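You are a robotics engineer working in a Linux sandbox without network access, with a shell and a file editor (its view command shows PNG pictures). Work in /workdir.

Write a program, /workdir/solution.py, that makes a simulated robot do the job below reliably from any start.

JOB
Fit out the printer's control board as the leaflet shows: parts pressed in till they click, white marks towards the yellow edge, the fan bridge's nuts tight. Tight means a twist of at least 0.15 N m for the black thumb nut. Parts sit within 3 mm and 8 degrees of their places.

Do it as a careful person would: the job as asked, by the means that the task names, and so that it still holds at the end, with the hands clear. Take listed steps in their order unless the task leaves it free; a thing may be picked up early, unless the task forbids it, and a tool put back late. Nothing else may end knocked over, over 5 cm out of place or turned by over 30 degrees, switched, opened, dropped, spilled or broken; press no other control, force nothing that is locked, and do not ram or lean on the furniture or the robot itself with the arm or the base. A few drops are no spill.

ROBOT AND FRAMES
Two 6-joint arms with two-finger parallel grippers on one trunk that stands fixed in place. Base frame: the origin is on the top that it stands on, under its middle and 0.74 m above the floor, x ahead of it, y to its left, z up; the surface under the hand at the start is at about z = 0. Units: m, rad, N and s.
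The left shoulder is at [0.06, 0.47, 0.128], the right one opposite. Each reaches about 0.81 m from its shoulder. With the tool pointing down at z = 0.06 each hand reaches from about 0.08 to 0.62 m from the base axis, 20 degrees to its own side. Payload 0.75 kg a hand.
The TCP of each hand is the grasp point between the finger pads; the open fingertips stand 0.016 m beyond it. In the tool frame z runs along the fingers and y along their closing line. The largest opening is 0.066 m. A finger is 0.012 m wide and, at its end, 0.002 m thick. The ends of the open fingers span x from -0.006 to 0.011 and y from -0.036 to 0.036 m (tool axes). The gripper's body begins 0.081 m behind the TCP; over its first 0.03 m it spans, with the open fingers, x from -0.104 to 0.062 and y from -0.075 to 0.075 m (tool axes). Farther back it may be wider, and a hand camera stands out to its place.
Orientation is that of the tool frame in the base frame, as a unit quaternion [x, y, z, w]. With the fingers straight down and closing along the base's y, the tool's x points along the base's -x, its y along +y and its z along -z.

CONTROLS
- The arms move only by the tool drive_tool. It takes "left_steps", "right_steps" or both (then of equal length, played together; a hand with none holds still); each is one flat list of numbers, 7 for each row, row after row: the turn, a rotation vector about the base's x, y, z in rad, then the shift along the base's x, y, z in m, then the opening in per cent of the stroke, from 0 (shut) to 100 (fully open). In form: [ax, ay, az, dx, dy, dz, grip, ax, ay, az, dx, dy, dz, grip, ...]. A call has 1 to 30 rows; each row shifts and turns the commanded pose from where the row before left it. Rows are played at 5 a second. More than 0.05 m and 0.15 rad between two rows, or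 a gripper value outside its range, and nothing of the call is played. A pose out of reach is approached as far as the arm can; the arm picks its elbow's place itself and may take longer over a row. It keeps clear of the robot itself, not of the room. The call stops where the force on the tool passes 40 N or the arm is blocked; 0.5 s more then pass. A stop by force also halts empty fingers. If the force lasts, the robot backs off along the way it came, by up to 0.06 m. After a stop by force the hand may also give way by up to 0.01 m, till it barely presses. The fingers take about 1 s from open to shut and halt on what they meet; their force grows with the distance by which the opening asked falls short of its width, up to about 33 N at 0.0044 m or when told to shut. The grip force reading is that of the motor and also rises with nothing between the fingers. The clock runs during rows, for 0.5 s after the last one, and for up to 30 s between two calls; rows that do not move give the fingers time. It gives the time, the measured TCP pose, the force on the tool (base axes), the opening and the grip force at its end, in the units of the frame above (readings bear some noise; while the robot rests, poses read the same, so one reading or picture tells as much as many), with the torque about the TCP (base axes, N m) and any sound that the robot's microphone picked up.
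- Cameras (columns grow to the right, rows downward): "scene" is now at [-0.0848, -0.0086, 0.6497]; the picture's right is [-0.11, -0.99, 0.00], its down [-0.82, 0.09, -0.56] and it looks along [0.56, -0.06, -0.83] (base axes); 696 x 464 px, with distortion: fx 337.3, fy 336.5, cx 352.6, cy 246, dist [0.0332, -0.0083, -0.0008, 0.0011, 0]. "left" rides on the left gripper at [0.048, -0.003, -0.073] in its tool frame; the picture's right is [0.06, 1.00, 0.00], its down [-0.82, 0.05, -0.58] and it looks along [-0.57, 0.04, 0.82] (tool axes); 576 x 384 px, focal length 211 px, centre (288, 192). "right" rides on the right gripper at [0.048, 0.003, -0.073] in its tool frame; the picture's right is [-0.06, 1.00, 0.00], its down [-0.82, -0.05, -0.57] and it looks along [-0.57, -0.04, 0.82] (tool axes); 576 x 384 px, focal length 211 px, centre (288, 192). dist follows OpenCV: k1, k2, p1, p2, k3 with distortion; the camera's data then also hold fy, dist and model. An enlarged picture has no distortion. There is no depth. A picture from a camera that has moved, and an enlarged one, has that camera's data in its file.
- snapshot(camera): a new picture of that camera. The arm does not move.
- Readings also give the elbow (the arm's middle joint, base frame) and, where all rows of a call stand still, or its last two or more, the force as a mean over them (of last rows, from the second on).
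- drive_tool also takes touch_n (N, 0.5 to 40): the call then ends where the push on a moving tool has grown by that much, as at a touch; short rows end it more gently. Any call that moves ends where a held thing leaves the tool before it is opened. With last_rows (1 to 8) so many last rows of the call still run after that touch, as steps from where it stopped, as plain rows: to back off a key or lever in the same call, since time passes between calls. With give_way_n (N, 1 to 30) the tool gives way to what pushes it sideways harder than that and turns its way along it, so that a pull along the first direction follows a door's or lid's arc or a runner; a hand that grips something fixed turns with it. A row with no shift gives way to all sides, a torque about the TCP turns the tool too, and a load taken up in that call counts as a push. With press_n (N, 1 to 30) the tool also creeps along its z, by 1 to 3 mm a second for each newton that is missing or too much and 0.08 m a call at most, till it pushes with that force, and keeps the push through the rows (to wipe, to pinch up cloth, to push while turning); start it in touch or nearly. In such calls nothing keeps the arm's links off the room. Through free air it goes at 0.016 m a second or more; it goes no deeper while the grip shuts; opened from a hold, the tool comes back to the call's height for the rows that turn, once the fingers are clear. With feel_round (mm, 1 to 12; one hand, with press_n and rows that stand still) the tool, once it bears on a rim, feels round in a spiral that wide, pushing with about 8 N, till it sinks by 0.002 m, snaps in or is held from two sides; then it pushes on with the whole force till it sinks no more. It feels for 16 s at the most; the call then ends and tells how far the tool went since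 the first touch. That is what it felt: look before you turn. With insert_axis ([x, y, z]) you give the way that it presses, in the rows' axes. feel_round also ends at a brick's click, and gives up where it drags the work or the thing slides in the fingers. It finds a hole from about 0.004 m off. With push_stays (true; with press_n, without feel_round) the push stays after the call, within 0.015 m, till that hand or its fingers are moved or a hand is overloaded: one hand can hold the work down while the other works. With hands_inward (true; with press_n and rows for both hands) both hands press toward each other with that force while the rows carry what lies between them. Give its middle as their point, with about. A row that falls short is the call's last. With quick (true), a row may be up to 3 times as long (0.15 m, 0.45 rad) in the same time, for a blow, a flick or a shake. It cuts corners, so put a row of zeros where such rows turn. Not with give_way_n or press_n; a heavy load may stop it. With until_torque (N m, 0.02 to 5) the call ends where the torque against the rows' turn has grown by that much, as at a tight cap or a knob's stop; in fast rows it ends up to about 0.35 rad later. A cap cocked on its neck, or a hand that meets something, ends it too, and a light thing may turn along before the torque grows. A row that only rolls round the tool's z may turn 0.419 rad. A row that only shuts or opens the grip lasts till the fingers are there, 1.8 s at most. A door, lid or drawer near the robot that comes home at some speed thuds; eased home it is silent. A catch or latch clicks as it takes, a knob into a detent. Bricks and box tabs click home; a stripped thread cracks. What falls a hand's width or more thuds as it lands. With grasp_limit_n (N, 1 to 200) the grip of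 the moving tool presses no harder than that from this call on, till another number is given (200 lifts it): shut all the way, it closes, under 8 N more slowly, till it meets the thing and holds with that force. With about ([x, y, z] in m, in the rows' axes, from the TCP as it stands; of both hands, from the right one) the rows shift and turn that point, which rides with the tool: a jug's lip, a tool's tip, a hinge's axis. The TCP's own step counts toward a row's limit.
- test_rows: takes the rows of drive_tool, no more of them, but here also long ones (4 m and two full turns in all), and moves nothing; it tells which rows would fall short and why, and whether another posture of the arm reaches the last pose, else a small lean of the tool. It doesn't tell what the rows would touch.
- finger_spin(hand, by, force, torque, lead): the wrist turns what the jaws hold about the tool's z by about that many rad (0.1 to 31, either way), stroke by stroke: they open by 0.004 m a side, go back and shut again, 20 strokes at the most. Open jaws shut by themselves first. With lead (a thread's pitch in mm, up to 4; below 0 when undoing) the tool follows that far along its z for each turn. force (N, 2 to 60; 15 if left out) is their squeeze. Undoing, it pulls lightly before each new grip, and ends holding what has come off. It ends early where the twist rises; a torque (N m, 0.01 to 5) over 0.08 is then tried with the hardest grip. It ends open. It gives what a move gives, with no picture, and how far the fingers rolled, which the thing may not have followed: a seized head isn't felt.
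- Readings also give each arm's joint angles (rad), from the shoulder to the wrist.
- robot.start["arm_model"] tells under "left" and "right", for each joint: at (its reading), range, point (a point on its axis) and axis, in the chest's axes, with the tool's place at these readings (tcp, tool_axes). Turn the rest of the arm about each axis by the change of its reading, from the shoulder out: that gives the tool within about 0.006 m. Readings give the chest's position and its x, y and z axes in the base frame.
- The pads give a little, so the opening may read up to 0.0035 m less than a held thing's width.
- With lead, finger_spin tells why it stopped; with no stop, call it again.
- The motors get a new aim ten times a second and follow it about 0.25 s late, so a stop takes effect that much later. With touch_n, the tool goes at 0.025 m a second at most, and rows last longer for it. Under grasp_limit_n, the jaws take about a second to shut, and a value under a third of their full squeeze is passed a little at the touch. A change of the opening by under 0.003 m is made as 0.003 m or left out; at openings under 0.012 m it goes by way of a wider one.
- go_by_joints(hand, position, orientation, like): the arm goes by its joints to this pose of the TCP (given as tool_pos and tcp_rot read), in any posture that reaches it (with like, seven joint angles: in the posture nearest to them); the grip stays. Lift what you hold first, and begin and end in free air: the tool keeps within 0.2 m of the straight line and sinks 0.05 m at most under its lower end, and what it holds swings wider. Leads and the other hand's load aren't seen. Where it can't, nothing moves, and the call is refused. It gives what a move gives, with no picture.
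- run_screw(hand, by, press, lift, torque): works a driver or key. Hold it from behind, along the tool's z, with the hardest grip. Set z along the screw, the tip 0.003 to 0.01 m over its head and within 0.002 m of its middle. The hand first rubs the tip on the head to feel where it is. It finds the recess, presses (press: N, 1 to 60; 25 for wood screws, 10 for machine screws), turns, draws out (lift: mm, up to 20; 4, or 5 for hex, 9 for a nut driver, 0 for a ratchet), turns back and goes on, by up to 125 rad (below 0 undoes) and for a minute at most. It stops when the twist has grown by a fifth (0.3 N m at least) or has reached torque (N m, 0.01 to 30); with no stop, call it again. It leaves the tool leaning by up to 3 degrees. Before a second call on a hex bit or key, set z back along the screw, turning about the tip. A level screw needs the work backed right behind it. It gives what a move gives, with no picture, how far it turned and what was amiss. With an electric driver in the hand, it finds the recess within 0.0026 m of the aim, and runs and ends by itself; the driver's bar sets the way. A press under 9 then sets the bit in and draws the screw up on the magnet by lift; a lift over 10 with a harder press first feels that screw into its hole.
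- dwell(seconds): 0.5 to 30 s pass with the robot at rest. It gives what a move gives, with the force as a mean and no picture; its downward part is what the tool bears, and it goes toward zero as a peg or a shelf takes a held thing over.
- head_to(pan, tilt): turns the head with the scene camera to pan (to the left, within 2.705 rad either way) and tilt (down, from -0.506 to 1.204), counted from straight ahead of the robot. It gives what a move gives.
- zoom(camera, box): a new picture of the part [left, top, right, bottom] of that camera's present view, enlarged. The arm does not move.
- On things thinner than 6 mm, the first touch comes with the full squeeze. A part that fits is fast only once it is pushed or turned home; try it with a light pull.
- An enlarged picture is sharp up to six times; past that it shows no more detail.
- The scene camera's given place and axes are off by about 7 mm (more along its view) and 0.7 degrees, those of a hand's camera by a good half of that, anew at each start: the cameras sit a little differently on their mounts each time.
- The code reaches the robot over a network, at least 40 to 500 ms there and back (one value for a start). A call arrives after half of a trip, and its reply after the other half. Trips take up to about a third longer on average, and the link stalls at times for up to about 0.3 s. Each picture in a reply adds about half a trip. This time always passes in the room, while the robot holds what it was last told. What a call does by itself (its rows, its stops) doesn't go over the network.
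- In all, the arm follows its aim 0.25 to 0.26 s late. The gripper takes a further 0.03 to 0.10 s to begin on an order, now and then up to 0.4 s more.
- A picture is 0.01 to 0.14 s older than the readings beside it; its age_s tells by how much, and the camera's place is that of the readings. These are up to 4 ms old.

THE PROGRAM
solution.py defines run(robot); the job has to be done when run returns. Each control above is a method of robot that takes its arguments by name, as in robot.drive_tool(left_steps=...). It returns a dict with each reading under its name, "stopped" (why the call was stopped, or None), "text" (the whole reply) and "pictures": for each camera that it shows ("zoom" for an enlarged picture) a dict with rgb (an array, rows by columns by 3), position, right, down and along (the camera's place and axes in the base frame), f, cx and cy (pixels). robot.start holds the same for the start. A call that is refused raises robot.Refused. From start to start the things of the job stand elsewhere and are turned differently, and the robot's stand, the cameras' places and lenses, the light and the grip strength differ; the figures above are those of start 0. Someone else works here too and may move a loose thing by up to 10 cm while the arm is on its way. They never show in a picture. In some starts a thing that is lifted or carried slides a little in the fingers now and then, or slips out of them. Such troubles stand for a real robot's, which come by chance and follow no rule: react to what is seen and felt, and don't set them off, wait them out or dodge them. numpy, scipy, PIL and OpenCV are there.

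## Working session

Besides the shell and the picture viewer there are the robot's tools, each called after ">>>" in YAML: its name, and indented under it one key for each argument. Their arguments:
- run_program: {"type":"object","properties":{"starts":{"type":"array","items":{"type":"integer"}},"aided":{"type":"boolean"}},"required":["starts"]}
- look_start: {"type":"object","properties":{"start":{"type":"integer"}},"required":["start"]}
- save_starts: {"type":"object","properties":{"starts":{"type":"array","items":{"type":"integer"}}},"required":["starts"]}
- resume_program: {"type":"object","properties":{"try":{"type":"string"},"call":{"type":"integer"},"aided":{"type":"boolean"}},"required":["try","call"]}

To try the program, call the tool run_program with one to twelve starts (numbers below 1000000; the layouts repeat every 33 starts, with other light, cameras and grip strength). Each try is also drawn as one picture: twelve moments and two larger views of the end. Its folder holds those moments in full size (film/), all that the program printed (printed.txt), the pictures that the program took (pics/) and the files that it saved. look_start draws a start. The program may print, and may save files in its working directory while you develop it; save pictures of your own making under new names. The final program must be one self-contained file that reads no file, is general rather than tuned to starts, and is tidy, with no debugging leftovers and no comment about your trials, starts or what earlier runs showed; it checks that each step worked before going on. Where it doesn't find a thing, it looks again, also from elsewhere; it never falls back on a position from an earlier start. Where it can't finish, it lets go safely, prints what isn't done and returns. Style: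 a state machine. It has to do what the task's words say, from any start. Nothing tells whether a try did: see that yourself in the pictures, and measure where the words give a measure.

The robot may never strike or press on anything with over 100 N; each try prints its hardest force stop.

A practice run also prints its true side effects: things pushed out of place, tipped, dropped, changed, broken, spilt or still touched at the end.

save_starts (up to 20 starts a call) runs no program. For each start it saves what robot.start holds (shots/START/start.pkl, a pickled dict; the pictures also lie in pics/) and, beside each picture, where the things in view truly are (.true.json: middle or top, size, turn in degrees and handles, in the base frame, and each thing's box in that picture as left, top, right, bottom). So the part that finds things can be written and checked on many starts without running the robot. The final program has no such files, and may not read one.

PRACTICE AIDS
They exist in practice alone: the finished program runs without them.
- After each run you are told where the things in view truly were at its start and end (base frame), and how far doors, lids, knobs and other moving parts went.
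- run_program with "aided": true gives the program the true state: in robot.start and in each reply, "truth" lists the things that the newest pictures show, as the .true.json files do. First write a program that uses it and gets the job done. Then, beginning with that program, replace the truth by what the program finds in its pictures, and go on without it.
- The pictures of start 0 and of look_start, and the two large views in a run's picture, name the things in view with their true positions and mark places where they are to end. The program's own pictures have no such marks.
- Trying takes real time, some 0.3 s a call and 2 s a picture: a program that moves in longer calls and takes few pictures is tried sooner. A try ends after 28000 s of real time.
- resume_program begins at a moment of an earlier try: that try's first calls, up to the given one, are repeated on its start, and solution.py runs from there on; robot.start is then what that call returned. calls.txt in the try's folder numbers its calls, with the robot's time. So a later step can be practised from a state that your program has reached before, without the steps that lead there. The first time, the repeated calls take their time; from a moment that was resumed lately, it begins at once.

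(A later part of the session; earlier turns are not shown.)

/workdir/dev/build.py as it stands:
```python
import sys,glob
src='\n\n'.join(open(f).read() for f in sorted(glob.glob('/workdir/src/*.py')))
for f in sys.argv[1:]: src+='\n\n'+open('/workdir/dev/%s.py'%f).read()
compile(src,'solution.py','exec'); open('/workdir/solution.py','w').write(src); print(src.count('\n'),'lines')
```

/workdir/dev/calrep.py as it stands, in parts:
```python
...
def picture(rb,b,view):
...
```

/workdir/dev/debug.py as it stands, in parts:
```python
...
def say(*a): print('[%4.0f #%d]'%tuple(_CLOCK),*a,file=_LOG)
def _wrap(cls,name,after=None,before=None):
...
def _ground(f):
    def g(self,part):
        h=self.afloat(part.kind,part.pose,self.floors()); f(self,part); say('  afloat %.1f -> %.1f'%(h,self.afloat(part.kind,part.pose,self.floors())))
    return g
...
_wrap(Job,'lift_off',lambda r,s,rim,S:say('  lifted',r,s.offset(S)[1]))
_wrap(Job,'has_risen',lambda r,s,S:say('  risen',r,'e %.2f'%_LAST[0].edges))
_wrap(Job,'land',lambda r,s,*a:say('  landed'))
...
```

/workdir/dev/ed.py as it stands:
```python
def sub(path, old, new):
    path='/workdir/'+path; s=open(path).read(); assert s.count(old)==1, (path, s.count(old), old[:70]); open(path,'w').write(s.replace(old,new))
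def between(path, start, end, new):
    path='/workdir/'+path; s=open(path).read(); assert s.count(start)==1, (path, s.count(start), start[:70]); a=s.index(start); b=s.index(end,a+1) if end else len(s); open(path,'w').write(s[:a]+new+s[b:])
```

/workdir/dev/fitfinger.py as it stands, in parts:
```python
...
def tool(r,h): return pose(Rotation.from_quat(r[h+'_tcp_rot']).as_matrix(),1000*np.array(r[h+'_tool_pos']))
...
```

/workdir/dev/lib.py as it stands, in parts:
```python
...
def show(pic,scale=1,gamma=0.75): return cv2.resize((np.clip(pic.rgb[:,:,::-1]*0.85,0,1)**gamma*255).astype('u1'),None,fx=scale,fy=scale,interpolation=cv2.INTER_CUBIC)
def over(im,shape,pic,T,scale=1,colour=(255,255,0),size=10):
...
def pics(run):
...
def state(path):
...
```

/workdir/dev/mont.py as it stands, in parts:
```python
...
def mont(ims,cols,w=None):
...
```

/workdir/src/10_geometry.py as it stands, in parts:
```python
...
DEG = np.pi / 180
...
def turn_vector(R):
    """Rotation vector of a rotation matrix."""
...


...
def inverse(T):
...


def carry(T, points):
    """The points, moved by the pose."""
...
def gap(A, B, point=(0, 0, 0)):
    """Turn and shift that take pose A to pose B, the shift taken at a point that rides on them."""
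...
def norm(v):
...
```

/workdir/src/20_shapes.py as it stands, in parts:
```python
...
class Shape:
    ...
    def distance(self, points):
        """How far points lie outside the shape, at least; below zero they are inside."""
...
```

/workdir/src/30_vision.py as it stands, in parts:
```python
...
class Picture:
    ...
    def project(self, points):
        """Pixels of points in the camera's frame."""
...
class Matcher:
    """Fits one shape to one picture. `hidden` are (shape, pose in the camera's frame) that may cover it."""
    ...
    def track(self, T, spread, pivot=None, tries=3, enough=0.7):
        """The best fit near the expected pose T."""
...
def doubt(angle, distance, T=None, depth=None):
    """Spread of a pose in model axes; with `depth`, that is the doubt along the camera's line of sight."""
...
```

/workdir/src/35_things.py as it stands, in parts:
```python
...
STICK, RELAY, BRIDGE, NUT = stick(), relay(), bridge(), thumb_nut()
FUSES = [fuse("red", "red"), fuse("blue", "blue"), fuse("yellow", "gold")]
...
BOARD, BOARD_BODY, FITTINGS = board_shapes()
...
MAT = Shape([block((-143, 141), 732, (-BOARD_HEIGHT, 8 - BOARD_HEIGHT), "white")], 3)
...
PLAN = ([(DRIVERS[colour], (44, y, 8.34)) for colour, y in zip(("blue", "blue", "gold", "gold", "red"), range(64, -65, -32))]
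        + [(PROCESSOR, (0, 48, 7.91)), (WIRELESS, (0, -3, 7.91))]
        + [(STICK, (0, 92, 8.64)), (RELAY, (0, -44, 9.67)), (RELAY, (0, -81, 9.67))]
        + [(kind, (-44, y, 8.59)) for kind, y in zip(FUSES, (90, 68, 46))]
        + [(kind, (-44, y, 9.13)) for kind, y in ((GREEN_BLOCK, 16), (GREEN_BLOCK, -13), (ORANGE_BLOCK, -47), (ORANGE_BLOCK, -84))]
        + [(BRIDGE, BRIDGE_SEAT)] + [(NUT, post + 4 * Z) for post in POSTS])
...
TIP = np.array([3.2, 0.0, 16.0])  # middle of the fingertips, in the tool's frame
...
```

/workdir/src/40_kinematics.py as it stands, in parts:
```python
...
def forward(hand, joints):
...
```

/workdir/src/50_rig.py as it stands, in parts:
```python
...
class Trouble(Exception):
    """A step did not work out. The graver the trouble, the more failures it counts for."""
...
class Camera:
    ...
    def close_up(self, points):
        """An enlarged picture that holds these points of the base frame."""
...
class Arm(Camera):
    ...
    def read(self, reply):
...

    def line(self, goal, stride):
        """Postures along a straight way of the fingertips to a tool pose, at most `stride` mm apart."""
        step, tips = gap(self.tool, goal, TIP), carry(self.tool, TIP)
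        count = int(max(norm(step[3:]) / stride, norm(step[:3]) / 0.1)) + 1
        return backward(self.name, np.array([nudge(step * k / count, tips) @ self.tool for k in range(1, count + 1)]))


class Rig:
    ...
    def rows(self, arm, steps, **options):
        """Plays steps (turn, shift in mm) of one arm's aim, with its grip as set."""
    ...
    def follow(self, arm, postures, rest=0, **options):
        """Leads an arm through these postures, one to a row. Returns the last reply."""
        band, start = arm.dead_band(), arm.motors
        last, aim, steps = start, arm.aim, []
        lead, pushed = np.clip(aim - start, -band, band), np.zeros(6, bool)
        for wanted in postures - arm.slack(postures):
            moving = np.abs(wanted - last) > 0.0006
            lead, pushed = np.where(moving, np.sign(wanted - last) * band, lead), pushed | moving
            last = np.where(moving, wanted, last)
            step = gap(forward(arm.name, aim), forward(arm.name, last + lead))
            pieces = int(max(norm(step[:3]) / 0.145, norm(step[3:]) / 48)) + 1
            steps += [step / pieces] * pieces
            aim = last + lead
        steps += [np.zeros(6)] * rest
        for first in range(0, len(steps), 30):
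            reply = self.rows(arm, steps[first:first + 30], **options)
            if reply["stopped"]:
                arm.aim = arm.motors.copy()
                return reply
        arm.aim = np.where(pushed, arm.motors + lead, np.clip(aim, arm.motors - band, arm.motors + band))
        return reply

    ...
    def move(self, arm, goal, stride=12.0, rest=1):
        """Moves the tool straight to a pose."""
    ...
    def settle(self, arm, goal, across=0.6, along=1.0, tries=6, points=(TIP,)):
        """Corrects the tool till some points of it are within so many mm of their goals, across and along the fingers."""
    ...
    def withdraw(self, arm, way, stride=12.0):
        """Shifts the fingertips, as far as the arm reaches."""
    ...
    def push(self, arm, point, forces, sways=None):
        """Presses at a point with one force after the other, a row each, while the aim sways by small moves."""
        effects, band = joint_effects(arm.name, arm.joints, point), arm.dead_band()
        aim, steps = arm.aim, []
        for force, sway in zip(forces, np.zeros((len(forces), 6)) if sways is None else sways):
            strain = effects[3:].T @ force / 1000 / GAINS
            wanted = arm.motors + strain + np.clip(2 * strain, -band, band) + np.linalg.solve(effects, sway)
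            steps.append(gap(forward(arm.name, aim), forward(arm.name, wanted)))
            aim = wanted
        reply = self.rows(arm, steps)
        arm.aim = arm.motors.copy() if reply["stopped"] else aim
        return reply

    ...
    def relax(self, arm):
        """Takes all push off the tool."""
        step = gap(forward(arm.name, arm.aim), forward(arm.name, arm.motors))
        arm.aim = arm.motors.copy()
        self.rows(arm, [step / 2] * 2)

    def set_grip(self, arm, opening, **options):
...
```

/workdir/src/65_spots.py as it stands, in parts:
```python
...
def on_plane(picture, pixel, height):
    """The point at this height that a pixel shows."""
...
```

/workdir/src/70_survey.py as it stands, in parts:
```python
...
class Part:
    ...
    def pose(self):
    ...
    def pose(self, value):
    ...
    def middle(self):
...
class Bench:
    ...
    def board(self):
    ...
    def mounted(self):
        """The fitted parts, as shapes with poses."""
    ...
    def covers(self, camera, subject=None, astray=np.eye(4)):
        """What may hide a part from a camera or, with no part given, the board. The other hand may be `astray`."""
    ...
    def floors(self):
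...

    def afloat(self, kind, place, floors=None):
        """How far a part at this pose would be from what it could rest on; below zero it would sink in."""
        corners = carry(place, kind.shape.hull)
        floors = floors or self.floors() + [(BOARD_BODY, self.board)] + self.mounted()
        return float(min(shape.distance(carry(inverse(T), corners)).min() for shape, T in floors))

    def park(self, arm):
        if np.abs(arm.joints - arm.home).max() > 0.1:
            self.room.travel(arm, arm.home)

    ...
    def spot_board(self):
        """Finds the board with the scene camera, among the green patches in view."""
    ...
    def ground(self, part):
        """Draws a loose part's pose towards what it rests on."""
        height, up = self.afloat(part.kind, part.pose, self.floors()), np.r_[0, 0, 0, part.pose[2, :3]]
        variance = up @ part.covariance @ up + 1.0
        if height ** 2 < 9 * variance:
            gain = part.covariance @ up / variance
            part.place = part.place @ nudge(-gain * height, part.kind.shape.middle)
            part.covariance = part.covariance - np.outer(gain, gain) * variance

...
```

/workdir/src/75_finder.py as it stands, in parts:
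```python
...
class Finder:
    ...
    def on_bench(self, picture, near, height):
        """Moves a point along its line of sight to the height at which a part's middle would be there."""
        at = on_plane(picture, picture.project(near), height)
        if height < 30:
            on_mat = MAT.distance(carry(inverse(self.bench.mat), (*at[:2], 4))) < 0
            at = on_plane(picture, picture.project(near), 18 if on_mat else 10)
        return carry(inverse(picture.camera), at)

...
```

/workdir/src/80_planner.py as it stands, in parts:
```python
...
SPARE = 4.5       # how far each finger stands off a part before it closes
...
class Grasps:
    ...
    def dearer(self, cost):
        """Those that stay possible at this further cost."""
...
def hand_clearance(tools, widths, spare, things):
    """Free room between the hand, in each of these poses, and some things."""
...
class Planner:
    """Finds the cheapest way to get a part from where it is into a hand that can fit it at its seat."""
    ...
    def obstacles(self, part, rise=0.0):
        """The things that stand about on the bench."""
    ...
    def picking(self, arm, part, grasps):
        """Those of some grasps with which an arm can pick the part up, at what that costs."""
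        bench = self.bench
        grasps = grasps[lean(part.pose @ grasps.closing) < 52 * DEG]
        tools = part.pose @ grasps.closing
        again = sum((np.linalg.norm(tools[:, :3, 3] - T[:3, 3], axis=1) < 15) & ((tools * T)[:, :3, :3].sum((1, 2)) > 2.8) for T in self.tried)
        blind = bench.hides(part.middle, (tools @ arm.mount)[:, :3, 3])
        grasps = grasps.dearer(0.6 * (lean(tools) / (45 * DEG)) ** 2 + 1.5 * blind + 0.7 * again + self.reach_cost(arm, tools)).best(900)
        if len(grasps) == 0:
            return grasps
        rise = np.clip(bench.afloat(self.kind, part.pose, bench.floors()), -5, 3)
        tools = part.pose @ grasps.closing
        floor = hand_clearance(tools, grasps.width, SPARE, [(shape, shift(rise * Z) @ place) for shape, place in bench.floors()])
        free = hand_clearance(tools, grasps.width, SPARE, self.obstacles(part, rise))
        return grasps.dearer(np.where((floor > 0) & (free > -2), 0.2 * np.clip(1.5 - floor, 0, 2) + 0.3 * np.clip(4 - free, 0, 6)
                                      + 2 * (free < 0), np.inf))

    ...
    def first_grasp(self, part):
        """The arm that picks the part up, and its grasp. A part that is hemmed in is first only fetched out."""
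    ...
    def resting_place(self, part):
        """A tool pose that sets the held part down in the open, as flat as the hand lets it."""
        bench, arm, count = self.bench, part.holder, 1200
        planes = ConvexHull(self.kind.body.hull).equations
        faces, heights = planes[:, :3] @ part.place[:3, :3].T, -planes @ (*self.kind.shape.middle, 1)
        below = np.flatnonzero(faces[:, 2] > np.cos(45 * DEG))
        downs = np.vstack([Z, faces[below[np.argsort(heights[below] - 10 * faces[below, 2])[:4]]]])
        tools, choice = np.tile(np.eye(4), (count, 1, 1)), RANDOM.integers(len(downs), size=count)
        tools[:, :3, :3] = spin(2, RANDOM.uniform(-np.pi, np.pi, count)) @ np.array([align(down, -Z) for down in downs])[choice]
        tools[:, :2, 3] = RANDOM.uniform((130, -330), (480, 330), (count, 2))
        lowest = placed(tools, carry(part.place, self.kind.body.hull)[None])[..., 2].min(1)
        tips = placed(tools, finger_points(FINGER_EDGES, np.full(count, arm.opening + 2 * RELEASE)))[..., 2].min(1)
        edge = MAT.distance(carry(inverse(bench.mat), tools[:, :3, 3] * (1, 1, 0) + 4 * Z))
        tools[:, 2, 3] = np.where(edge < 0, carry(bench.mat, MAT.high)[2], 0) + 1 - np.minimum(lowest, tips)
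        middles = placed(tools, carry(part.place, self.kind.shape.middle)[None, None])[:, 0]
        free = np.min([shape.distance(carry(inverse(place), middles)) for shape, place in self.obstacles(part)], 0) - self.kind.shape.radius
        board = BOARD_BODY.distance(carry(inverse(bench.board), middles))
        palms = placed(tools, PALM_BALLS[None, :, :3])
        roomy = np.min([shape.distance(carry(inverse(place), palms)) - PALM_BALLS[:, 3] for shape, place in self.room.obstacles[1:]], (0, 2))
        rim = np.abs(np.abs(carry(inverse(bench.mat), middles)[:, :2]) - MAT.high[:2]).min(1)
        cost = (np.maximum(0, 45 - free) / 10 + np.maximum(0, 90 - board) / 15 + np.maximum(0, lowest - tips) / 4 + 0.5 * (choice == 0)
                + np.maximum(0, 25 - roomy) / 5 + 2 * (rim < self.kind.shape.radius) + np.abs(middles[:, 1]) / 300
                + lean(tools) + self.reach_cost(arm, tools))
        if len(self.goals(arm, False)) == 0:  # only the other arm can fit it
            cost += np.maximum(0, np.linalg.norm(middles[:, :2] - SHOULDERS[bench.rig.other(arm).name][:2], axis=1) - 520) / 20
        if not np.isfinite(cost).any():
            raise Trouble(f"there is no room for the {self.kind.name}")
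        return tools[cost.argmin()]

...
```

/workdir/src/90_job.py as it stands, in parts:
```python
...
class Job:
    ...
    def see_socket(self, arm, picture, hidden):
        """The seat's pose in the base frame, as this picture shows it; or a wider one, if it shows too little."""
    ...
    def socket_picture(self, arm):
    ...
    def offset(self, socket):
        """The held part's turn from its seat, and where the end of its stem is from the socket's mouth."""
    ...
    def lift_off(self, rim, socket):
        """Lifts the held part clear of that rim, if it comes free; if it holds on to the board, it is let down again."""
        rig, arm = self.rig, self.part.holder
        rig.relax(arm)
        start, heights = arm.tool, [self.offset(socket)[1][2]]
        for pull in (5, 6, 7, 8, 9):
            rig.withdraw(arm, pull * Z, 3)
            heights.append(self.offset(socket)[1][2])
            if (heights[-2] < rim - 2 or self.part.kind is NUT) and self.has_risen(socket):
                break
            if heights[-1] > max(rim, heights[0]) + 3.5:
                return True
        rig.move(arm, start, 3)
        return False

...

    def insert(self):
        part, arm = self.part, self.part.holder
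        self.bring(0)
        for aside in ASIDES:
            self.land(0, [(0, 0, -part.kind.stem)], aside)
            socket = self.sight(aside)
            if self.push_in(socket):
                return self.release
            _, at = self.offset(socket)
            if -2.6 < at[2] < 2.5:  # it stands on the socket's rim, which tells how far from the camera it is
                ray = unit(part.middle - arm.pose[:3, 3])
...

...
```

View /workdir/v/a.png

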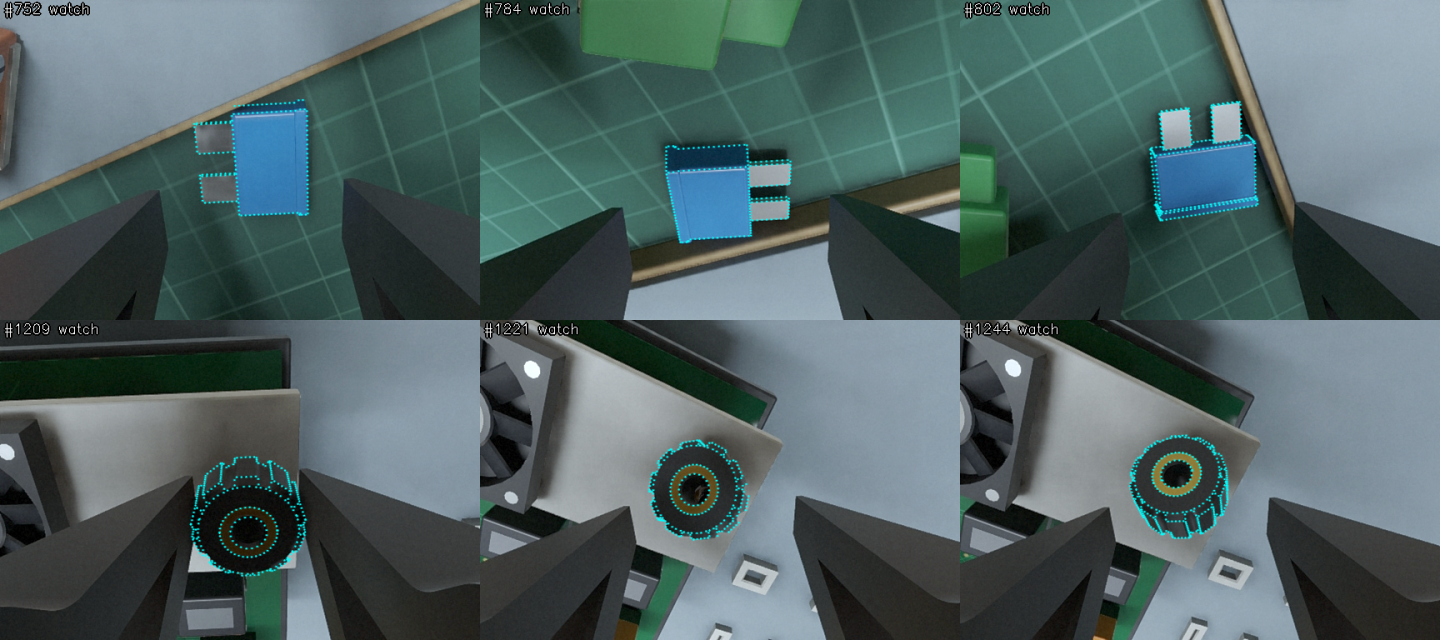

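```bash
cd /workdir && cat > /tmp/e.py <<'E'
exec(open('/workdir/dev/ed.py').read())
R='src/50_rig.py'
sub(R,'''    def line(self, goal, stride):''','''    def steps(self, start, end, least=1):
        """Rows that take the aim from some joint angles to others."""
        step = gap(forward(self.name, start), forward(self.name, end))
        count = max(least, int(max(norm(step[:3]) / 0.145, norm(step[3:]) / 48)) + 1)
        return [step / count] * count

    def line(self, goal, stride):''')
sub(R,'''            step = gap(forward(arm.name, aim), forward(arm.name, last + lead))
            pieces = int(max(norm(step[:3]) / 0.145, norm(step[3:]) / 48)) + 1
            steps += [step / pieces] * pieces
''','''            steps += arm.steps(aim, last + lead)
''')
sub(R,'''            steps.append(gap(forward(arm.name, aim), forward(arm.name, wanted)))
''','''            steps += arm.steps(aim, wanted)
''')
sub(R,'''        step = gap(forward(arm.name, arm.aim), forward(arm.name, arm.motors))
        arm.aim = arm.motors.copy()
        self.rows(arm, [step / 2] * 2)
''','''        steps, arm.aim = arm.steps(arm.aim, arm.motors, 2), arm.motors.copy()
        self.rows(arm, steps)
''')
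J='src/90_job.py'
between(J,'''        start, heights = arm.tool, [self.offset(socket)[1][2]]''','''    def insert(self):''','''        start, low = arm.tool, self.offset(socket)[1][2]
        for pull in (5, 6, 7, 8, 9):
            rig.withdraw(arm, pull * Z, 3)
            rise = self.offset(socket)[1][2] - low
            if rise > 4 and (low < rim - 2 or self.part.kind is NUT) and self.has_risen(socket, max(2.5, 0.4 * rise)):
                break
            if rise > max(4, rim + 3.5 - low):
                return True
        rig.move(arm, start, 3)
        rig.settle(arm, start, 3, 1.5, 1)
        return False

    def has_risen(self, socket, height):
        """Whether the board is seen to have risen by so much, or is no longer to be made out."""
        arm = self.part.holder
        try:
            return (self.see_socket(arm, self.socket_picture(arm), self.bench.covers(arm)) - socket)[2, 3] > height
        except Trouble:
            return True

''')
P='src/80_planner.py'
sub(P,'''        free = hand_clearance(tools, grasps.width, SPARE, self.obstacles(part, rise))
''','''        beside_mat = MAT.distance(carry(inverse(bench.mat), (*part.middle[:2], 4))) > 2 and lowest < 4
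        free = hand_clearance(tools, grasps.width, SPARE, self.obstacles(part, rise) + [(MAT, bench.mat)] * bool(beside_mat))
''')
sub(P,'''        rise = np.clip(bench.afloat(self.kind, part.pose, bench.floors()), -5, 3)
''','''        rise = np.clip(bench.afloat(self.kind, part.pose, bench.floors()), -5, 3)
        lowest = carry(part.pose, self.kind.body.hull)[:, 2].min() - carry(bench.mat, MAT.low)[2]
''')
sub('dev/debug.py',"""_wrap(Job,'has_risen',lambda r,s,S:say('  risen',r,'e %.2f'%_LAST[0].edges))""",
"""_SEEN=[]; _wrap(Job,'see_socket',lambda r,*a:_SEEN.__setitem__(slice(None),[r]))
_wrap(Job,'has_risen',lambda r,s,S,h:say('  risen',r,'by %.1f of %.1f e %.2f'%((_SEEN[0]-S)[2,3],s.offset(S)[1][2],_LAST[0].edges)))""")
E
python3 /tmp/e.py; cat > /tmp/a.py <<'E'
exec(open('/workdir/dev/lib.py').read())
job=state('040_start62/state_11.pkl'); b=job.bench
L=[d for d in pics('040_start62') if d['n'] in (752,784,802)]
ims=[]
for d in L:
    im=show(d['P']); over(im,MAT,d['P'],inverse(d['P'].camera)@b.mat,size=30); ims.append(im)
cv2.imwrite('/workdir/v/a.png',mont(ims,3,480))
d=L[0]; part=Part(FUSES[1],d['P'].camera@d['T'],doubt(.02,1)**2); print(part.middle,carry(inverse(b.mat),part.middle),b.mat[:3,3],b.board[:3,3],turn_vector(b.mat[:3,:3])/DEG,turn_vector(b.board[:3,:3])/DEG)
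P=Planner(b,*PLAN[11])
for k in range(3):
    a,h=P.first_grasp(part); print(a.name,h.cost,h.tool[:3,2],h.tool[:3,1],carry(h.tool,TIP),h.slant)
E
python3 /tmp/a.py
```

```text
[ 254.37 -377.93    7.06] [ -90.44 -377.63  -56.66] [343.71   0.13  62.57] [343.08  -1.27  62.57] [-0.15  0.11  0.18] [-0.15  0.11 -0.21]
right 5.572716604222711 [0. 1. 0.] [0. 0. 1.] [0.   1.7  2.95] 0.0
right 6.026496202145826 [0. 1. 0.] [ 0.  0. -1.] [0.   0.5  2.95] 0.0
right 5.440930391328722 [-0.29  0.95  0.09] [-0.08  0.07 -0.99] [7.21 1.98 2.92] 0.0
```

View /workdir/v/a.png

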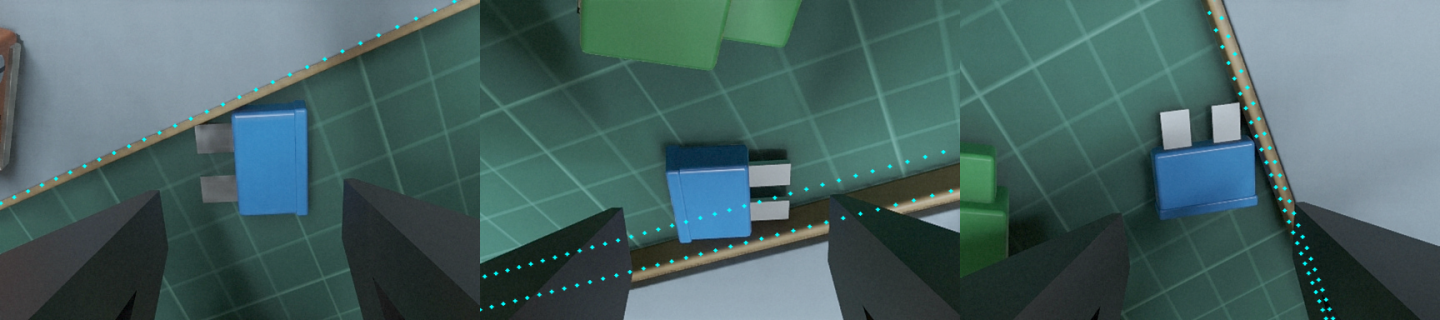

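```bash
cd /workdir && cat > /tmp/e.py <<'E'
exec(open('/workdir/dev/ed.py').read())
S='src/70_survey.py'
between(S,'''    def afloat(self, kind, place, floors=None):''','''    def park(self, arm):''','''    def afloat(self, kind, place):
        """How far a part at this pose would be from anything that it could rest on; below zero it would sink in."""
        corners, things = carry(place, kind.shape.hull), self.floors() + [(BOARD_BODY, self.board)] + self.mounted()
        return float(min(shape.distance(carry(inverse(T), corners)).min() for shape, T in things))

    def on_mat(self, points, margin=0.0):
        return (np.abs(carry(inverse(self.mat), points) - MAT.middle) < MAT.high - MAT.middle - margin)[..., :2].all(-1)

    def height(self, part):
        """How far a part seems to be over the mat or the table."""
        corners = carry(part.pose, part.kind.shape.hull)
        return float((carry(inverse(self.mat), corners)[:, 2] - np.where(self.on_mat(corners, 3), MAT.high[2], MAT.low[2])).min())

''')
sub(S,'height, up = self.afloat(part.kind, part.pose, self.floors()), np.r_','height, up = self.height(part), np.r_')
P='src/80_planner.py'
between(P,'''        rise = np.clip(bench.afloat(''','''        tools = part.pose @ grasps.closing
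        floor =''','''        rise = np.clip(bench.height(part), -5, 3)
''')
between(P,'''        beside_mat = MAT''','''        return grasps.dearer(np.where((floor > 0)''','''        free = hand_clearance(tools, grasps.width, SPARE, self.obstacles(part, rise) + [(MAT, bench.mat)] * (not bench.on_mat(part.middle, -2)))
''')
sub(P,'''        edge = MAT.distance(carry(inverse(bench.mat), tools[:, :3, 3] * (1, 1, 0) + 4 * Z))
        tools[:, 2, 3] = np.where(edge < 0, carry''','''        tools[:, 2, 3] = np.where(bench.on_mat(tools[:, :3, 3]), carry''')
sub('src/75_finder.py','''            on_mat = MAT.distance(carry(inverse(self.bench.mat), (*at[:2], 4))) < 0
            at = on_plane(picture, picture.project(near), 18 if on_mat else 10)
''','''            at = on_plane(picture, picture.project(near), 18 if self.bench.on_mat(at) else 10)
''')
sub('dev/debug.py',"h=self.afloat(part.kind,part.pose,self.floors()); f(self,part); say('  afloat %.1f -> %.1f'%(h,self.afloat(part.kind,part.pose,self.floors())))","h=self.height(part); f(self,part); say('  afloat %.1f -> %.1f'%(h,self.height(part)))")
E
python3 /tmp/e.py; cat > /tmp/a.py <<'E'
exec(open('/workdir/dev/lib.py').read())
job=state('040_start62/state_11.pkl'); b=job.bench
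L=[d for d in pics('040_start62') if d['n'] in (752,784,802)]
d=L[0]; part=Part(FUSES[1],d['P'].camera@d['T'],d['cov']); print(part.middle,b.height(part)); b.ground(part); print(part.middle,b.height(part),np.sqrt(np.diag(part.covariance)))
P=Planner(b,*PLAN[11])
for k in range(3):
    a,h=P.first_grasp(part); print(a.name,h.cost,h.tool[:3,2],h.tool[:3,1],carry(h.tool,TIP),h.slant)
E
python3 /tmp/a.py; grep -h "afloat" runs/040_*/log.txt | awk '{print int($(NF-2)+100.5)-100}' | sort -n | uniq -c | tr '\n' ';'; grep -n "afloat" src/*.py | cut -c1-120
```

```text
[ 254.37 -377.93    7.06] 3.6579651372268955
[ 254.46 -376.72    4.  ] 0.38673801952521814 [0.03 0.02 0.03 1.48 0.92 1.32]
right 6.040972670762051 [-0.26  0.97  0.  ] [ 0.  0. -1.] [-0.29  1.09  2.95] 0.0
right 6.022746056318386 [-0.26  0.97  0.  ] [0. 0. 1.] [-0.29  1.09  2.95] 0.0
right 6.740972670762051 [-0.26  0.97  0.  ] [ 0.  0. -1.] [-0.29  1.09  2.95] 0.0
      1 -3;      3 -2;     13 -1;     36 0;     66 1;     43 2;     11 3;      3 4;      2 58;      1 94;      1 95;src/70_survey.py:99:    def afloat(self, kind, place):
src/75_finder.py:114:            if (fit.good and fit.score > 60 and fit.seen > 2.5 * kind.shape.radius and -12 < bench.
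```

```bash
cd /workdir && cat > /tmp/e.py <<'E'
exec(open('/workdir/dev/ed.py').read())
S='src/70_survey.py'
between(S,'''    def follow_board(self):''','''        step = gap(self.board, scene.pose @ fit.pose) * (0, 0, 1, 1, 1, 0)''','''    def board_near(self, guess):
        """The best fit of the board, with what is on it, that the scene camera finds near a pose."""
        scene = self.rig.scene
        picture, expected = scene.close_up(carry(guess, BOARD.hull * 1.5)), inverse(scene.pose) @ guess

        def fit_near(T, reach):
            hidden = [(kind.body, T @ seat) for kind, seat in self.fitted if kind is not BRIDGE]
            return Matcher(picture, self.looks, None, hidden).track(T, np.diag([0.004, 0.004, reach / 150, reach, reach, 2]), tries=4, enough=0.5)

        return max((fit_near(fit_near(expected, reach).pose, 1.5) for reach in (3, 8, 14, 20)), key=lambda fit: fit.score)

    def follow_board(self):
        """Looks whether the board has been shifted, and where to."""
        for arm in self.rig.arms:
            self.park(arm)
        scene, fit = self.rig.scene, self.board_near(self.board)
        if fit.edges < 0.35:
            fit = self.board_near(self.spot_board()[2])
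        if fit.edges < 0.35:
            raise Trouble("the board is not in view")
''')
E
python3 /tmp/e.py; python3 dev/build.py debug && (cd /tmp && python3 -c "
import sys; sys.path.insert(0,'/workdir'); import solution"); rm -rf bak/src_041; cp -r src bak/src_041
```

```text
3177 lines
```

>>> run_program:
  starts: [67,68,69,70,71,72,73,74]
  aided: true

```text
start 67: the program ran to its end; ended at 2421 s after 1412 calls; force stops 0; side effects: none; picture: runs/041_start67/film.png
truly, at the start (base frame, m): fan bridge middle [0.453, 0.27, 0.016], turned 110.0 degrees; blue driver module middle [0.374, 0.331, 0.008], turned -167.0 degrees; blue driver module middle [0.283, 0.372, 0.012], turned 160.0 degrees; gold driver module middle [0.34, 0.174, 0.016], turned 57.0 degrees; gold driver module middle [0.32, 0.126, 0.016], turned 7.0 degrees; red driver module middle [0.36, 0.1, 0.02], turned -90.0 degrees; processor module middle [0.314, 0.24, 0.015], turned 77.0 degrees; wireless module middle [0.3, 0.175, 0.015], turned -90.0 degrees; plug-in relay middle [0.103, 0.311, 0.008], turned 54.0 degrees; plug-in relay middle [0.216, 0.197, 0.016], turned -122.0 degrees; red fuse middle [0.311, -0.229, 0.011], turned 153.0 degrees; blue fuse middle [0.203, -0.21, 0.011], turned 173.0 degrees; yellow fuse middle [0.343, -0.182, 0.011], turned -26.0 degrees; green terminal block middle [0.365, -0.353, 0.015], turned -115.0 degrees; green terminal block middle [0.064, -0.329, 0.007], turned 179.0 degrees; orange terminal block middle [0.144, -0.23, 0.007], turned 180.0 degrees
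truly, at the end (base frame, m): fan bridge middle [0.378, -0.045, 0.103], turned -88.0 degrees; blue driver module middle [0.377, -0.014, 0.076], turned -88.0 degrees; blue driver module middle [0.376, 0.018, 0.076], turned -88.0 degrees; gold driver module middle [0.379, -0.078, 0.076], turned -88.0 degrees; gold driver module middle [0.378, -0.046, 0.076], turned -88.0 degrees; red driver module middle [0.38, -0.11, 0.076], turned -88.0 degrees; processor module middle [0.333, 0.001, 0.071], turned -88.0 degrees; wireless module middle [0.334, -0.05, 0.071], turned -88.0 degrees; plug-in relay middle [0.336, -0.128, 0.08], turned -89.0 degrees; plug-in relay middle [0.336, -0.091, 0.08], turned 92.0 degrees; red fuse middle [0.287, 0.041, 0.074], turned 92.0 degrees; blue fuse middle [0.288, 0.02, 0.074], turned 91.0 degrees; yellow fuse middle [0.288, -0.002, 0.074], turned -88.0 degrees; green terminal block middle [0.29, -0.061, 0.075], turned -88.0 degrees; green terminal block middle [0.29, -0.032, 0.075], turned -88.0 degrees; orange terminal block middle [0.291, -0.095, 0.075], turned -88.0 degrees
check: the red driver does not sit home
pick: the red driver is not where it was

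start 68: the program ran to its end; ended at 2043 s after 1362 calls; force stops 0; side effects: none; picture: runs/041_start68/film.png
truly, at the start (base frame, m): fan bridge middle [0.447, 0.279, 0.016], turned -92.0 degrees; blue driver module middle [0.317, 0.177, 0.016], turned -147.0 degrees; blue driver module middle [0.298, 0.131, 0.016], turned 3.0 degrees; gold driver module middle [0.36, 0.24, 0.02], turned -90.0 degrees; gold driver module middle [0.339, 0.297, 0.016], turned -44.0 degrees; red driver module middle [0.294, 0.239, 0.016], turned 87.0 degrees; processor module middle [0.36, 0.348, 0.015], turned 102.0 degrees; wireless module middle [0.3, 0.363, 0.015], turned 42.0 degrees; plug-in relay middle [0.229, 0.365, 0.016], turned 83.0 degrees; plug-in relay middle [0.109, 0.226, 0.008], turned 176.0 degrees; red fuse middle [0.337, -0.451, 0.003], turned -105.0 degrees; blue fuse middle [0.333, -0.326, 0.011], turned -152.0 degrees; yellow fuse middle [0.122, -0.226, 0.003], turned 161.0 degrees; green terminal block middle [0.091, -0.163, 0.007], turned -84.0 degrees; green terminal block middle [0.271, -0.2, 0.015], turned 33.0 degrees; orange terminal block middle [0.215, -0.227, 0.015], turned -75.0 degrees
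truly, at the end (base frame, m): fan bridge middle [0.374, 0.007, 0.103], turned -87.0 degrees; blue driver module middle [0.373, 0.038, 0.076], turned -86.0 degrees; blue driver module middle [0.371, 0.07, 0.076], turned -87.0 degrees; gold driver module middle [0.376, -0.025, 0.076], turned -87.0 degrees; gold driver module middle [0.375, 0.007, 0.076], turned -86.0 degrees; red driver module middle [0.378, -0.057, 0.076], turned -87.0 degrees; processor module middle [0.328, 0.052, 0.072], turned -87.0 degrees; wireless module middle [0.331, 0.001, 0.072], turned -87.0 degrees; plug-in relay middle [0.333, -0.04, 0.08], turned 94.0 degrees; plug-in relay middle [0.336, -0.077, 0.08], turned 93.0 degrees; red fuse middle [0.282, 0.091, 0.074], turned 93.0 degrees; blue fuse middle [0.282, 0.069, 0.074], turned -87.0 degrees; yellow fuse middle [0.284, 0.047, 0.074], turned 93.0 degrees; green terminal block middle [0.288, -0.012, 0.075], turned -87.0 degrees; green terminal block middle [0.286, 0.017, 0.075], turned -87.0 degrees; orange terminal block middle [0.292, -0.083, 0.075], turned -87.0 degrees
insert: a pose is out of reach
put_down: the blue driver had to be set down
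pick: the gold driver is not where it was
hand_over: stopped in row 30 (left hand): the held thing left the tool; the commanded pose is now the measured one
inspect: the red driver has slipped out
lay_bridge: stopped in row 5 (left hand): the held thing left the tool; the commanded pose is now the measured one
inspect: the fan bridge has slipped out
pick: the thumb nut is not as it was
put_down: the thumb nut had to be set down

start 69: the program ran to its end; ended at 2269 s after 1277 calls; force stops 1, the hardest at 40 N; side effects: none; picture: runs/041_start69/film.png
truly, at the start (base frame, m): fan bridge middle [0.435, 0.245, 0.016], turned -90.0 degrees; blue driver module middle [0.36, 0.33, 0.02], turned -90.0 degrees; blue driver module middle [0.492, 0.291, 0.013], turned -3.0 degrees; gold driver module middle [0.319, 0.148, 0.016], turned -100.0 degrees; gold driver module middle [0.337, 0.206, 0.016], turned 99.0 degrees; red driver module middle [0.493, 0.231, 0.012], turned -11.0 degrees; processor module middle [0.316, 0.279, 0.015], turned -76.0 degrees; wireless module middle [0.3, 0.225, 0.015], turned -90.0 degrees; plug-in relay middle [0.22, 0.362, 0.016], turned -146.0 degrees; plug-in relay middle [0.175, 0.137, 0.01], turned 112.0 degrees; red fuse middle [0.108, -0.128, 0.003], turned -43.0 degrees; blue fuse middle [0.202, -0.221, 0.011], turned -170.0 degrees; yellow fuse middle [0.367, -0.35, 0.011], turned -118.0 degrees; green terminal block middle [0.195, -0.429, 0.007], turned -121.0 degrees; green terminal block middle [0.113, -0.188, 0.007], turned 88.0 degrees; orange terminal block middle [0.205, -0.36, 0.015], turned -163.0 degrees
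truly, at the end (base frame, m): fan bridge middle [0.371, 0.007, 0.103], turned 93.0 degrees; blue driver module middle [0.37, 0.039, 0.076], turned -87.0 degrees; blue driver module middle [0.368, 0.071, 0.076], turned -87.0 degrees; gold driver module middle [0.372, 0.007, 0.076], turned -86.0 degrees; gold driver module middle [0.374, -0.025, 0.076], turned -87.0 degrees; red driver module middle [0.375, -0.057, 0.076], turned -87.0 degrees; processor module middle [0.325, 0.053, 0.072], turned -86.0 degrees; wireless module middle [0.328, 0.002, 0.071], turned -86.0 degrees; plug-in relay middle [0.33, -0.04, 0.08], turned -86.0 degrees; plug-in relay middle [0.333, -0.077, 0.08], turned -86.0 degrees; red fuse middle [0.278, 0.091, 0.074], turned -87.0 degrees; blue fuse middle [0.279, 0.069, 0.074], turned -87.0 degrees; yellow fuse middle [0.282, 0.048, 0.074], turned 93.0 degrees; green terminal block middle [0.285, -0.011, 0.075], turned -87.0 degrees; green terminal block middle [0.283, 0.018, 0.075], turned -87.0 degrees; orange terminal block middle [0.287, -0.045, 0.075], turned -86.0 degrees
put_down: the thumb nut had to be set down
start_nut: stopped in row 2 (left hand): the force on the tool passed its limit at 40 N (the readings are from after the stop); the commanded pose is now the measured one
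put_down: the thumb nut had to be set down

start 70: the program ran to its end; ended at 2390 s after 1550 calls; force stops 0; side effects: none; picture: runs/041_start70/film.png
truly, at the start (base frame, m): fan bridge middle [0.415, 0.232, 0.016], turned -86.0 degrees; blue driver module middle [0.339, 0.095, 0.016], turned 20.0 degrees; blue driver module middle [0.36, 0.235, 0.02], turned -90.0 degrees; gold driver module middle [0.6, 0.199, 0.012], turned 78.0 degrees; gold driver module middle [0.484, 0.233, 0.015], turned -13.0 degrees; red driver module middle [0.301, 0.137, 0.016], turned 113.0 degrees; processor module middle [0.484, 0.29, 0.015], turned -121.0 degrees; wireless module middle [0.338, 0.201, 0.015], turned 97.0 degrees; plug-in relay middle [0.192, 0.334, 0.012], turned -97.0 degrees; plug-in relay middle [0.197, 0.204, 0.016], turned 142.0 degrees; red fuse middle [0.355, -0.334, 0.011], turned 26.0 degrees; blue fuse middle [0.215, -0.339, 0.011], turned 143.0 degrees; yellow fuse middle [0.203, -0.301, 0.011], turned 112.0 degrees; green terminal block middle [0.354, -0.428, 0.01], turned 135.0 degrees; green terminal block middle [0.098, -0.259, 0.007], turned 7.0 degrees; orange terminal block middle [0.287, -0.226, 0.015], turned -62.0 degrees
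truly, at the end (base frame, m): fan bridge middle [0.389, -0.058, 0.103], turned -85.0 degrees; blue driver module middle [0.384, 0.005, 0.075], turned -85.0 degrees; blue driver module middle [0.386, -0.026, 0.076], turned -85.0 degrees; gold driver module middle [0.392, -0.09, 0.075], turned -85.0 degrees; gold driver module middle [0.389, -0.058, 0.075], turned -85.0 degrees; red driver module middle [0.395, -0.122, 0.076], turned -85.0 degrees; processor module middle [0.341, -0.014, 0.071], turned -85.0 degrees; wireless module middle [0.346, -0.065, 0.071], turned -85.0 degrees; plug-in relay middle [0.349, -0.106, 0.08], turned -85.0 degrees; plug-in relay middle [0.352, -0.143, 0.081], turned 95.0 degrees; red fuse middle [0.293, 0.023, 0.074], turned -84.0 degrees; blue fuse middle [0.295, 0.001, 0.074], turned -84.0 degrees; yellow fuse middle [0.297, -0.021, 0.074], turned 96.0 degrees; green terminal block middle [0.3, -0.05, 0.075], turned -85.0 degrees; green terminal block middle [0.303, -0.079, 0.075], turned -84.0 degrees; orange terminal block middle [0.306, -0.113, 0.075], turned -84.0 degrees
insert: stopped in row 3 (left hand): the held thing left the tool; the commanded pose is now the measured one
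inspect: the wireless module has slipped out
pick: the wireless module is not as it was
pick: the wireless module is not as it was
insert: the relay does not go in
hand_over: the other hand does not see the relay
hand_over: the relay is not as it was
hand_over: the relay is not as it was
put_down: the relay had to be set down

start 71: the program ran to its end; ended at 2184 s after 1429 calls; force stops 1, the hardest at 42 N; side effects: none; picture: runs/041_start71/film.png
truly, at the start (base frame, m): fan bridge middle [0.45, 0.409, 0.016], turned 5.0 degrees; blue driver module middle [0.482, 0.285, 0.016], turned -176.0 degrees; blue driver module middle [0.341, 0.323, 0.016], turned 84.0 degrees; gold driver module middle [0.342, 0.281, 0.016], turned 91.0 degrees; gold driver module middle [0.478, 0.34, 0.016], turned 48.0 degrees; red driver module middle [0.312, 0.441, 0.011], turned 79.0 degrees; processor module middle [0.3, 0.355, 0.015], turned -90.0 degrees; wireless module middle [0.3, 0.275, 0.015], turned -90.0 degrees; plug-in relay middle [0.214, 0.467, 0.008], turned 83.0 degrees; plug-in relay middle [0.199, 0.222, 0.016], turned 177.0 degrees; red fuse middle [0.188, -0.079, 0.008], turned -175.0 degrees; blue fuse middle [0.167, -0.248, 0.003], turned 58.0 degrees; yellow fuse middle [0.219, -0.265, 0.011], turned -5.0 degrees; green terminal block middle [0.274, -0.31, 0.015], turned 15.0 degrees; green terminal block middle [0.203, -0.142, 0.015], turned -118.0 degrees; orange terminal block middle [0.358, -0.385, 0.007], turned -160.0 degrees
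truly, at the end (base frame, m): fan bridge middle [0.37, 0.04, 0.103], turned 86.0 degrees; blue driver module middle [0.373, 0.073, 0.076], turned -94.0 degrees; blue driver module middle [0.375, 0.105, 0.076], turned -94.0 degrees; gold driver module middle [0.371, 0.041, 0.076], turned -94.0 degrees; gold driver module middle [0.368, 0.009, 0.076], turned -94.0 degrees; red driver module middle [0.366, -0.023, 0.076], turned -94.0 degrees; processor module middle [0.33, 0.092, 0.071], turned -94.0 degrees; wireless module middle [0.327, 0.041, 0.071], turned -94.0 degrees; plug-in relay middle [0.323, 0.0, 0.08], turned -94.0 degrees; plug-in relay middle [0.321, -0.037, 0.08], turned 86.0 degrees; red fuse middle [0.29, 0.137, 0.074], turned 87.0 degrees; blue fuse middle [0.287, 0.115, 0.074], turned 86.0 degrees; yellow fuse middle [0.286, 0.093, 0.074], turned 86.0 degrees; green terminal block middle [0.284, 0.063, 0.075], turned -94.0 degrees; green terminal block middle [0.282, 0.034, 0.075], turned -95.0 degrees; orange terminal block middle [0.28, 0.0, 0.075], turned -94.0 degrees
check: the gold driver does not sit home
pick: the gold driver is not where it was
check: the stick is not to be made out at its place
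Not sure: the stick has clicked, but was not seen to sit right
put_down: the thumb nut had to be set down

start 72: the program ran to its end; ended at 2772 s after 1440 calls; force stops 0; side effects: none; picture: runs/041_start72/film.png
truly, at the start (base frame, m): fan bridge middle [0.41, 0.293, 0.016], turned 92.0 degrees; blue driver module middle [0.503, 0.275, 0.011], turned -7.0 degrees; blue driver module middle [0.343, 0.189, 0.016], turned -154.0 degrees; gold driver module middle [0.349, 0.362, 0.016], turned -77.0 degrees; gold driver module middle [0.499, 0.324, 0.008], turned -72.0 degrees; red driver module middle [0.295, 0.148, 0.016], turned 73.0 degrees; processor module middle [0.302, 0.362, 0.015], turned -76.0 degrees; wireless module middle [0.304, 0.274, 0.015], turned -75.0 degrees; plug-in relay middle [0.227, 0.36, 0.016], turned -156.0 degrees; plug-in relay middle [0.222, 0.145, 0.016], turned -52.0 degrees; red fuse middle [0.235, -0.391, 0.003], turned -70.0 degrees; blue fuse middle [0.154, -0.221, 0.003], turned 48.0 degrees; yellow fuse middle [0.295, -0.124, 0.011], turned 170.0 degrees; green terminal block middle [0.179, -0.368, 0.007], turned 132.0 degrees; green terminal block middle [0.178, -0.137, 0.007], turned 156.0 degrees; orange terminal block middle [0.331, -0.431, 0.007], turned 28.0 degrees
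truly, at the end (base frame, m): fan bridge middle [0.379, 0.002, 0.103], turned 90.0 degrees; blue driver module middle [0.38, 0.065, 0.074], turned -90.0 degrees; blue driver module middle [0.38, 0.033, 0.076], turned -90.0 degrees; gold driver module middle [0.38, 0.001, 0.076], turned -90.0 degrees; gold driver module middle [0.379, -0.031, 0.076], turned -90.0 degrees; red driver module middle [0.379, -0.063, 0.075], turned -90.0 degrees; processor module middle [0.336, 0.049, 0.072], turned -90.0 degrees; wireless module middle [0.336, -0.002, 0.071], turned -90.0 degrees; plug-in relay middle [0.335, -0.08, 0.08], turned 90.0 degrees; plug-in relay middle [0.335, -0.043, 0.08], turned 90.0 degrees; red fuse middle [0.292, 0.091, 0.074], turned -90.0 degrees; blue fuse middle [0.292, 0.069, 0.074], turned 90.0 degrees; yellow fuse middle [0.292, 0.047, 0.074], turned -90.0 degrees; green terminal block middle [0.292, 0.017, 0.075], turned -91.0 degrees; green terminal block middle [0.292, -0.012, 0.075], turned -90.0 degrees; orange terminal block middle [0.291, -0.083, 0.075], turned -90.0 degrees
check: the blue driver does not sit home
insert: the green terminal block does not go in

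start 73: the program ran to its end; ended at 1855 s after 1180 calls; force stops 0; side effects: none; picture: runs/041_start73/film.png
truly, at the start (base frame, m): fan bridge middle [0.435, 0.245, 0.016], turned -90.0 degrees; blue driver module middle [0.316, 0.282, 0.016], turned -13.0 degrees; blue driver module middle [0.318, 0.162, 0.016], turned -153.0 degrees; gold driver module middle [0.305, 0.345, 0.016], turned 147.0 degrees; gold driver module middle [0.379, 0.225, 0.016], turned 99.0 degrees; red driver module middle [0.366, 0.387, 0.011], turned 78.0 degrees; processor module middle [0.363, 0.291, 0.015], turned -18.0 degrees; wireless module middle [0.3, 0.225, 0.015], turned -90.0 degrees; plug-in relay middle [0.223, 0.389, 0.011], turned -36.0 degrees; plug-in relay middle [0.217, 0.212, 0.016], turned -85.0 degrees; red fuse middle [0.256, -0.43, 0.003], turned 133.0 degrees; blue fuse middle [0.334, -0.277, 0.011], turned 153.0 degrees; yellow fuse middle [0.277, -0.244, 0.011], turned 86.0 degrees; green terminal block middle [0.167, -0.266, 0.007], turned -128.0 degrees; green terminal block middle [0.204, -0.139, 0.015], turned -62.0 degrees; orange terminal block middle [0.346, -0.355, 0.015], turned 114.0 degrees
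truly, at the end (base frame, m): fan bridge middle [0.378, 0.0, 0.103], turned 90.0 degrees; blue driver module middle [0.379, 0.064, 0.076], turned -90.0 degrees; blue driver module middle [0.378, 0.032, 0.076], turned -89.0 degrees; gold driver module middle [0.378, 0.0, 0.076], turned -90.0 degrees; gold driver module middle [0.378, -0.032, 0.076], turned -90.0 degrees; red driver module middle [0.378, -0.065, 0.076], turned -90.0 degrees; processor module middle [0.335, 0.048, 0.072], turned -90.0 degrees; wireless module middle [0.334, -0.003, 0.071], turned -90.0 degrees; plug-in relay middle [0.334, -0.044, 0.08], turned 90.0 degrees; plug-in relay middle [0.334, -0.081, 0.08], turned 90.0 degrees; red fuse middle [0.291, 0.09, 0.074], turned -90.0 degrees; blue fuse middle [0.291, 0.068, 0.074], turned 90.0 degrees; yellow fuse middle [0.291, 0.046, 0.074], turned 90.0 degrees; green terminal block middle [0.291, 0.016, 0.075], turned -90.0 degrees; green terminal block middle [0.29, -0.013, 0.075], turned -91.0 degrees; orange terminal block middle [0.29, -0.084, 0.075], turned -90.0 degrees
put_down: the thumb nut had to be set down

start 74: the program ran to its end; ended at 2082 s after 1336 calls; force stops 0; side effects: none; picture: runs/041_start74/film.png
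truly, at the start (base frame, m): fan bridge middle [0.435, 0.245, 0.016], turned -90.0 degrees; blue driver module middle [0.335, 0.136, 0.016], turned -168.0 degrees; blue driver module middle [0.427, 0.382, 0.011], turned 98.0 degrees; gold driver module middle [0.302, 0.381, 0.011], turned 90.0 degrees; gold driver module middle [0.307, 0.176, 0.016], turned -178.0 degrees; red driver module middle [0.303, 0.219, 0.016], turned 159.0 degrees; processor module middle [0.359, 0.21, 0.015], turned -141.0 degrees; wireless module middle [0.351, 0.381, 0.009], turned -169.0 degrees; plug-in relay middle [0.138, 0.324, 0.008], turned -159.0 degrees; plug-in relay middle [0.142, 0.157, 0.008], turned -95.0 degrees; red fuse middle [0.307, -0.134, 0.011], turned -6.0 degrees; blue fuse middle [0.135, -0.299, 0.003], turned -21.0 degrees; yellow fuse middle [0.182, -0.274, 0.003], turned 118.0 degrees; green terminal block middle [0.364, -0.269, 0.015], turned -75.0 degrees; green terminal block middle [0.209, -0.385, 0.008], turned -130.0 degrees; orange terminal block middle [0.084, -0.206, 0.007], turned 135.0 degrees
truly, at the end (base frame, m): fan bridge middle [0.374, 0.005, 0.103], turned 91.0 degrees; blue driver module middle [0.374, 0.068, 0.076], turned -89.0 degrees; blue driver module middle [0.374, 0.036, 0.076], turned -89.0 degrees; gold driver module middle [0.375, -0.028, 0.076], turned -89.0 degrees; gold driver module middle [0.375, 0.004, 0.076], turned -88.0 degrees; red driver module middle [0.375, -0.06, 0.076], turned -90.0 degrees; processor module middle [0.33, 0.052, 0.071], turned -89.0 degrees; wireless module middle [0.331, 0.0, 0.072], turned -89.0 degrees; plug-in relay middle [0.331, -0.04, 0.08], turned 91.0 degrees; plug-in relay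 middle [0.331, -0.077, 0.08], turned -89.0 degrees; red fuse middle [0.285, 0.093, 0.074], turned 91.0 degrees; blue fuse middle [0.286, 0.071, 0.074], turned 90.0 degrees; yellow fuse middle [0.286, 0.049, 0.074], turned 91.0 degrees; green terminal block middle [0.287, 0.019, 0.075], turned -89.0 degrees; green terminal block middle [0.287, -0.01, 0.075], turned -90.0 degrees; orange terminal block middle [0.288, -0.081, 0.075], turned -89.0 degrees
pick: the gold driver is not where it was
put_down: the red fuse had to be set down
put_down: the thumb nut had to be set down
```

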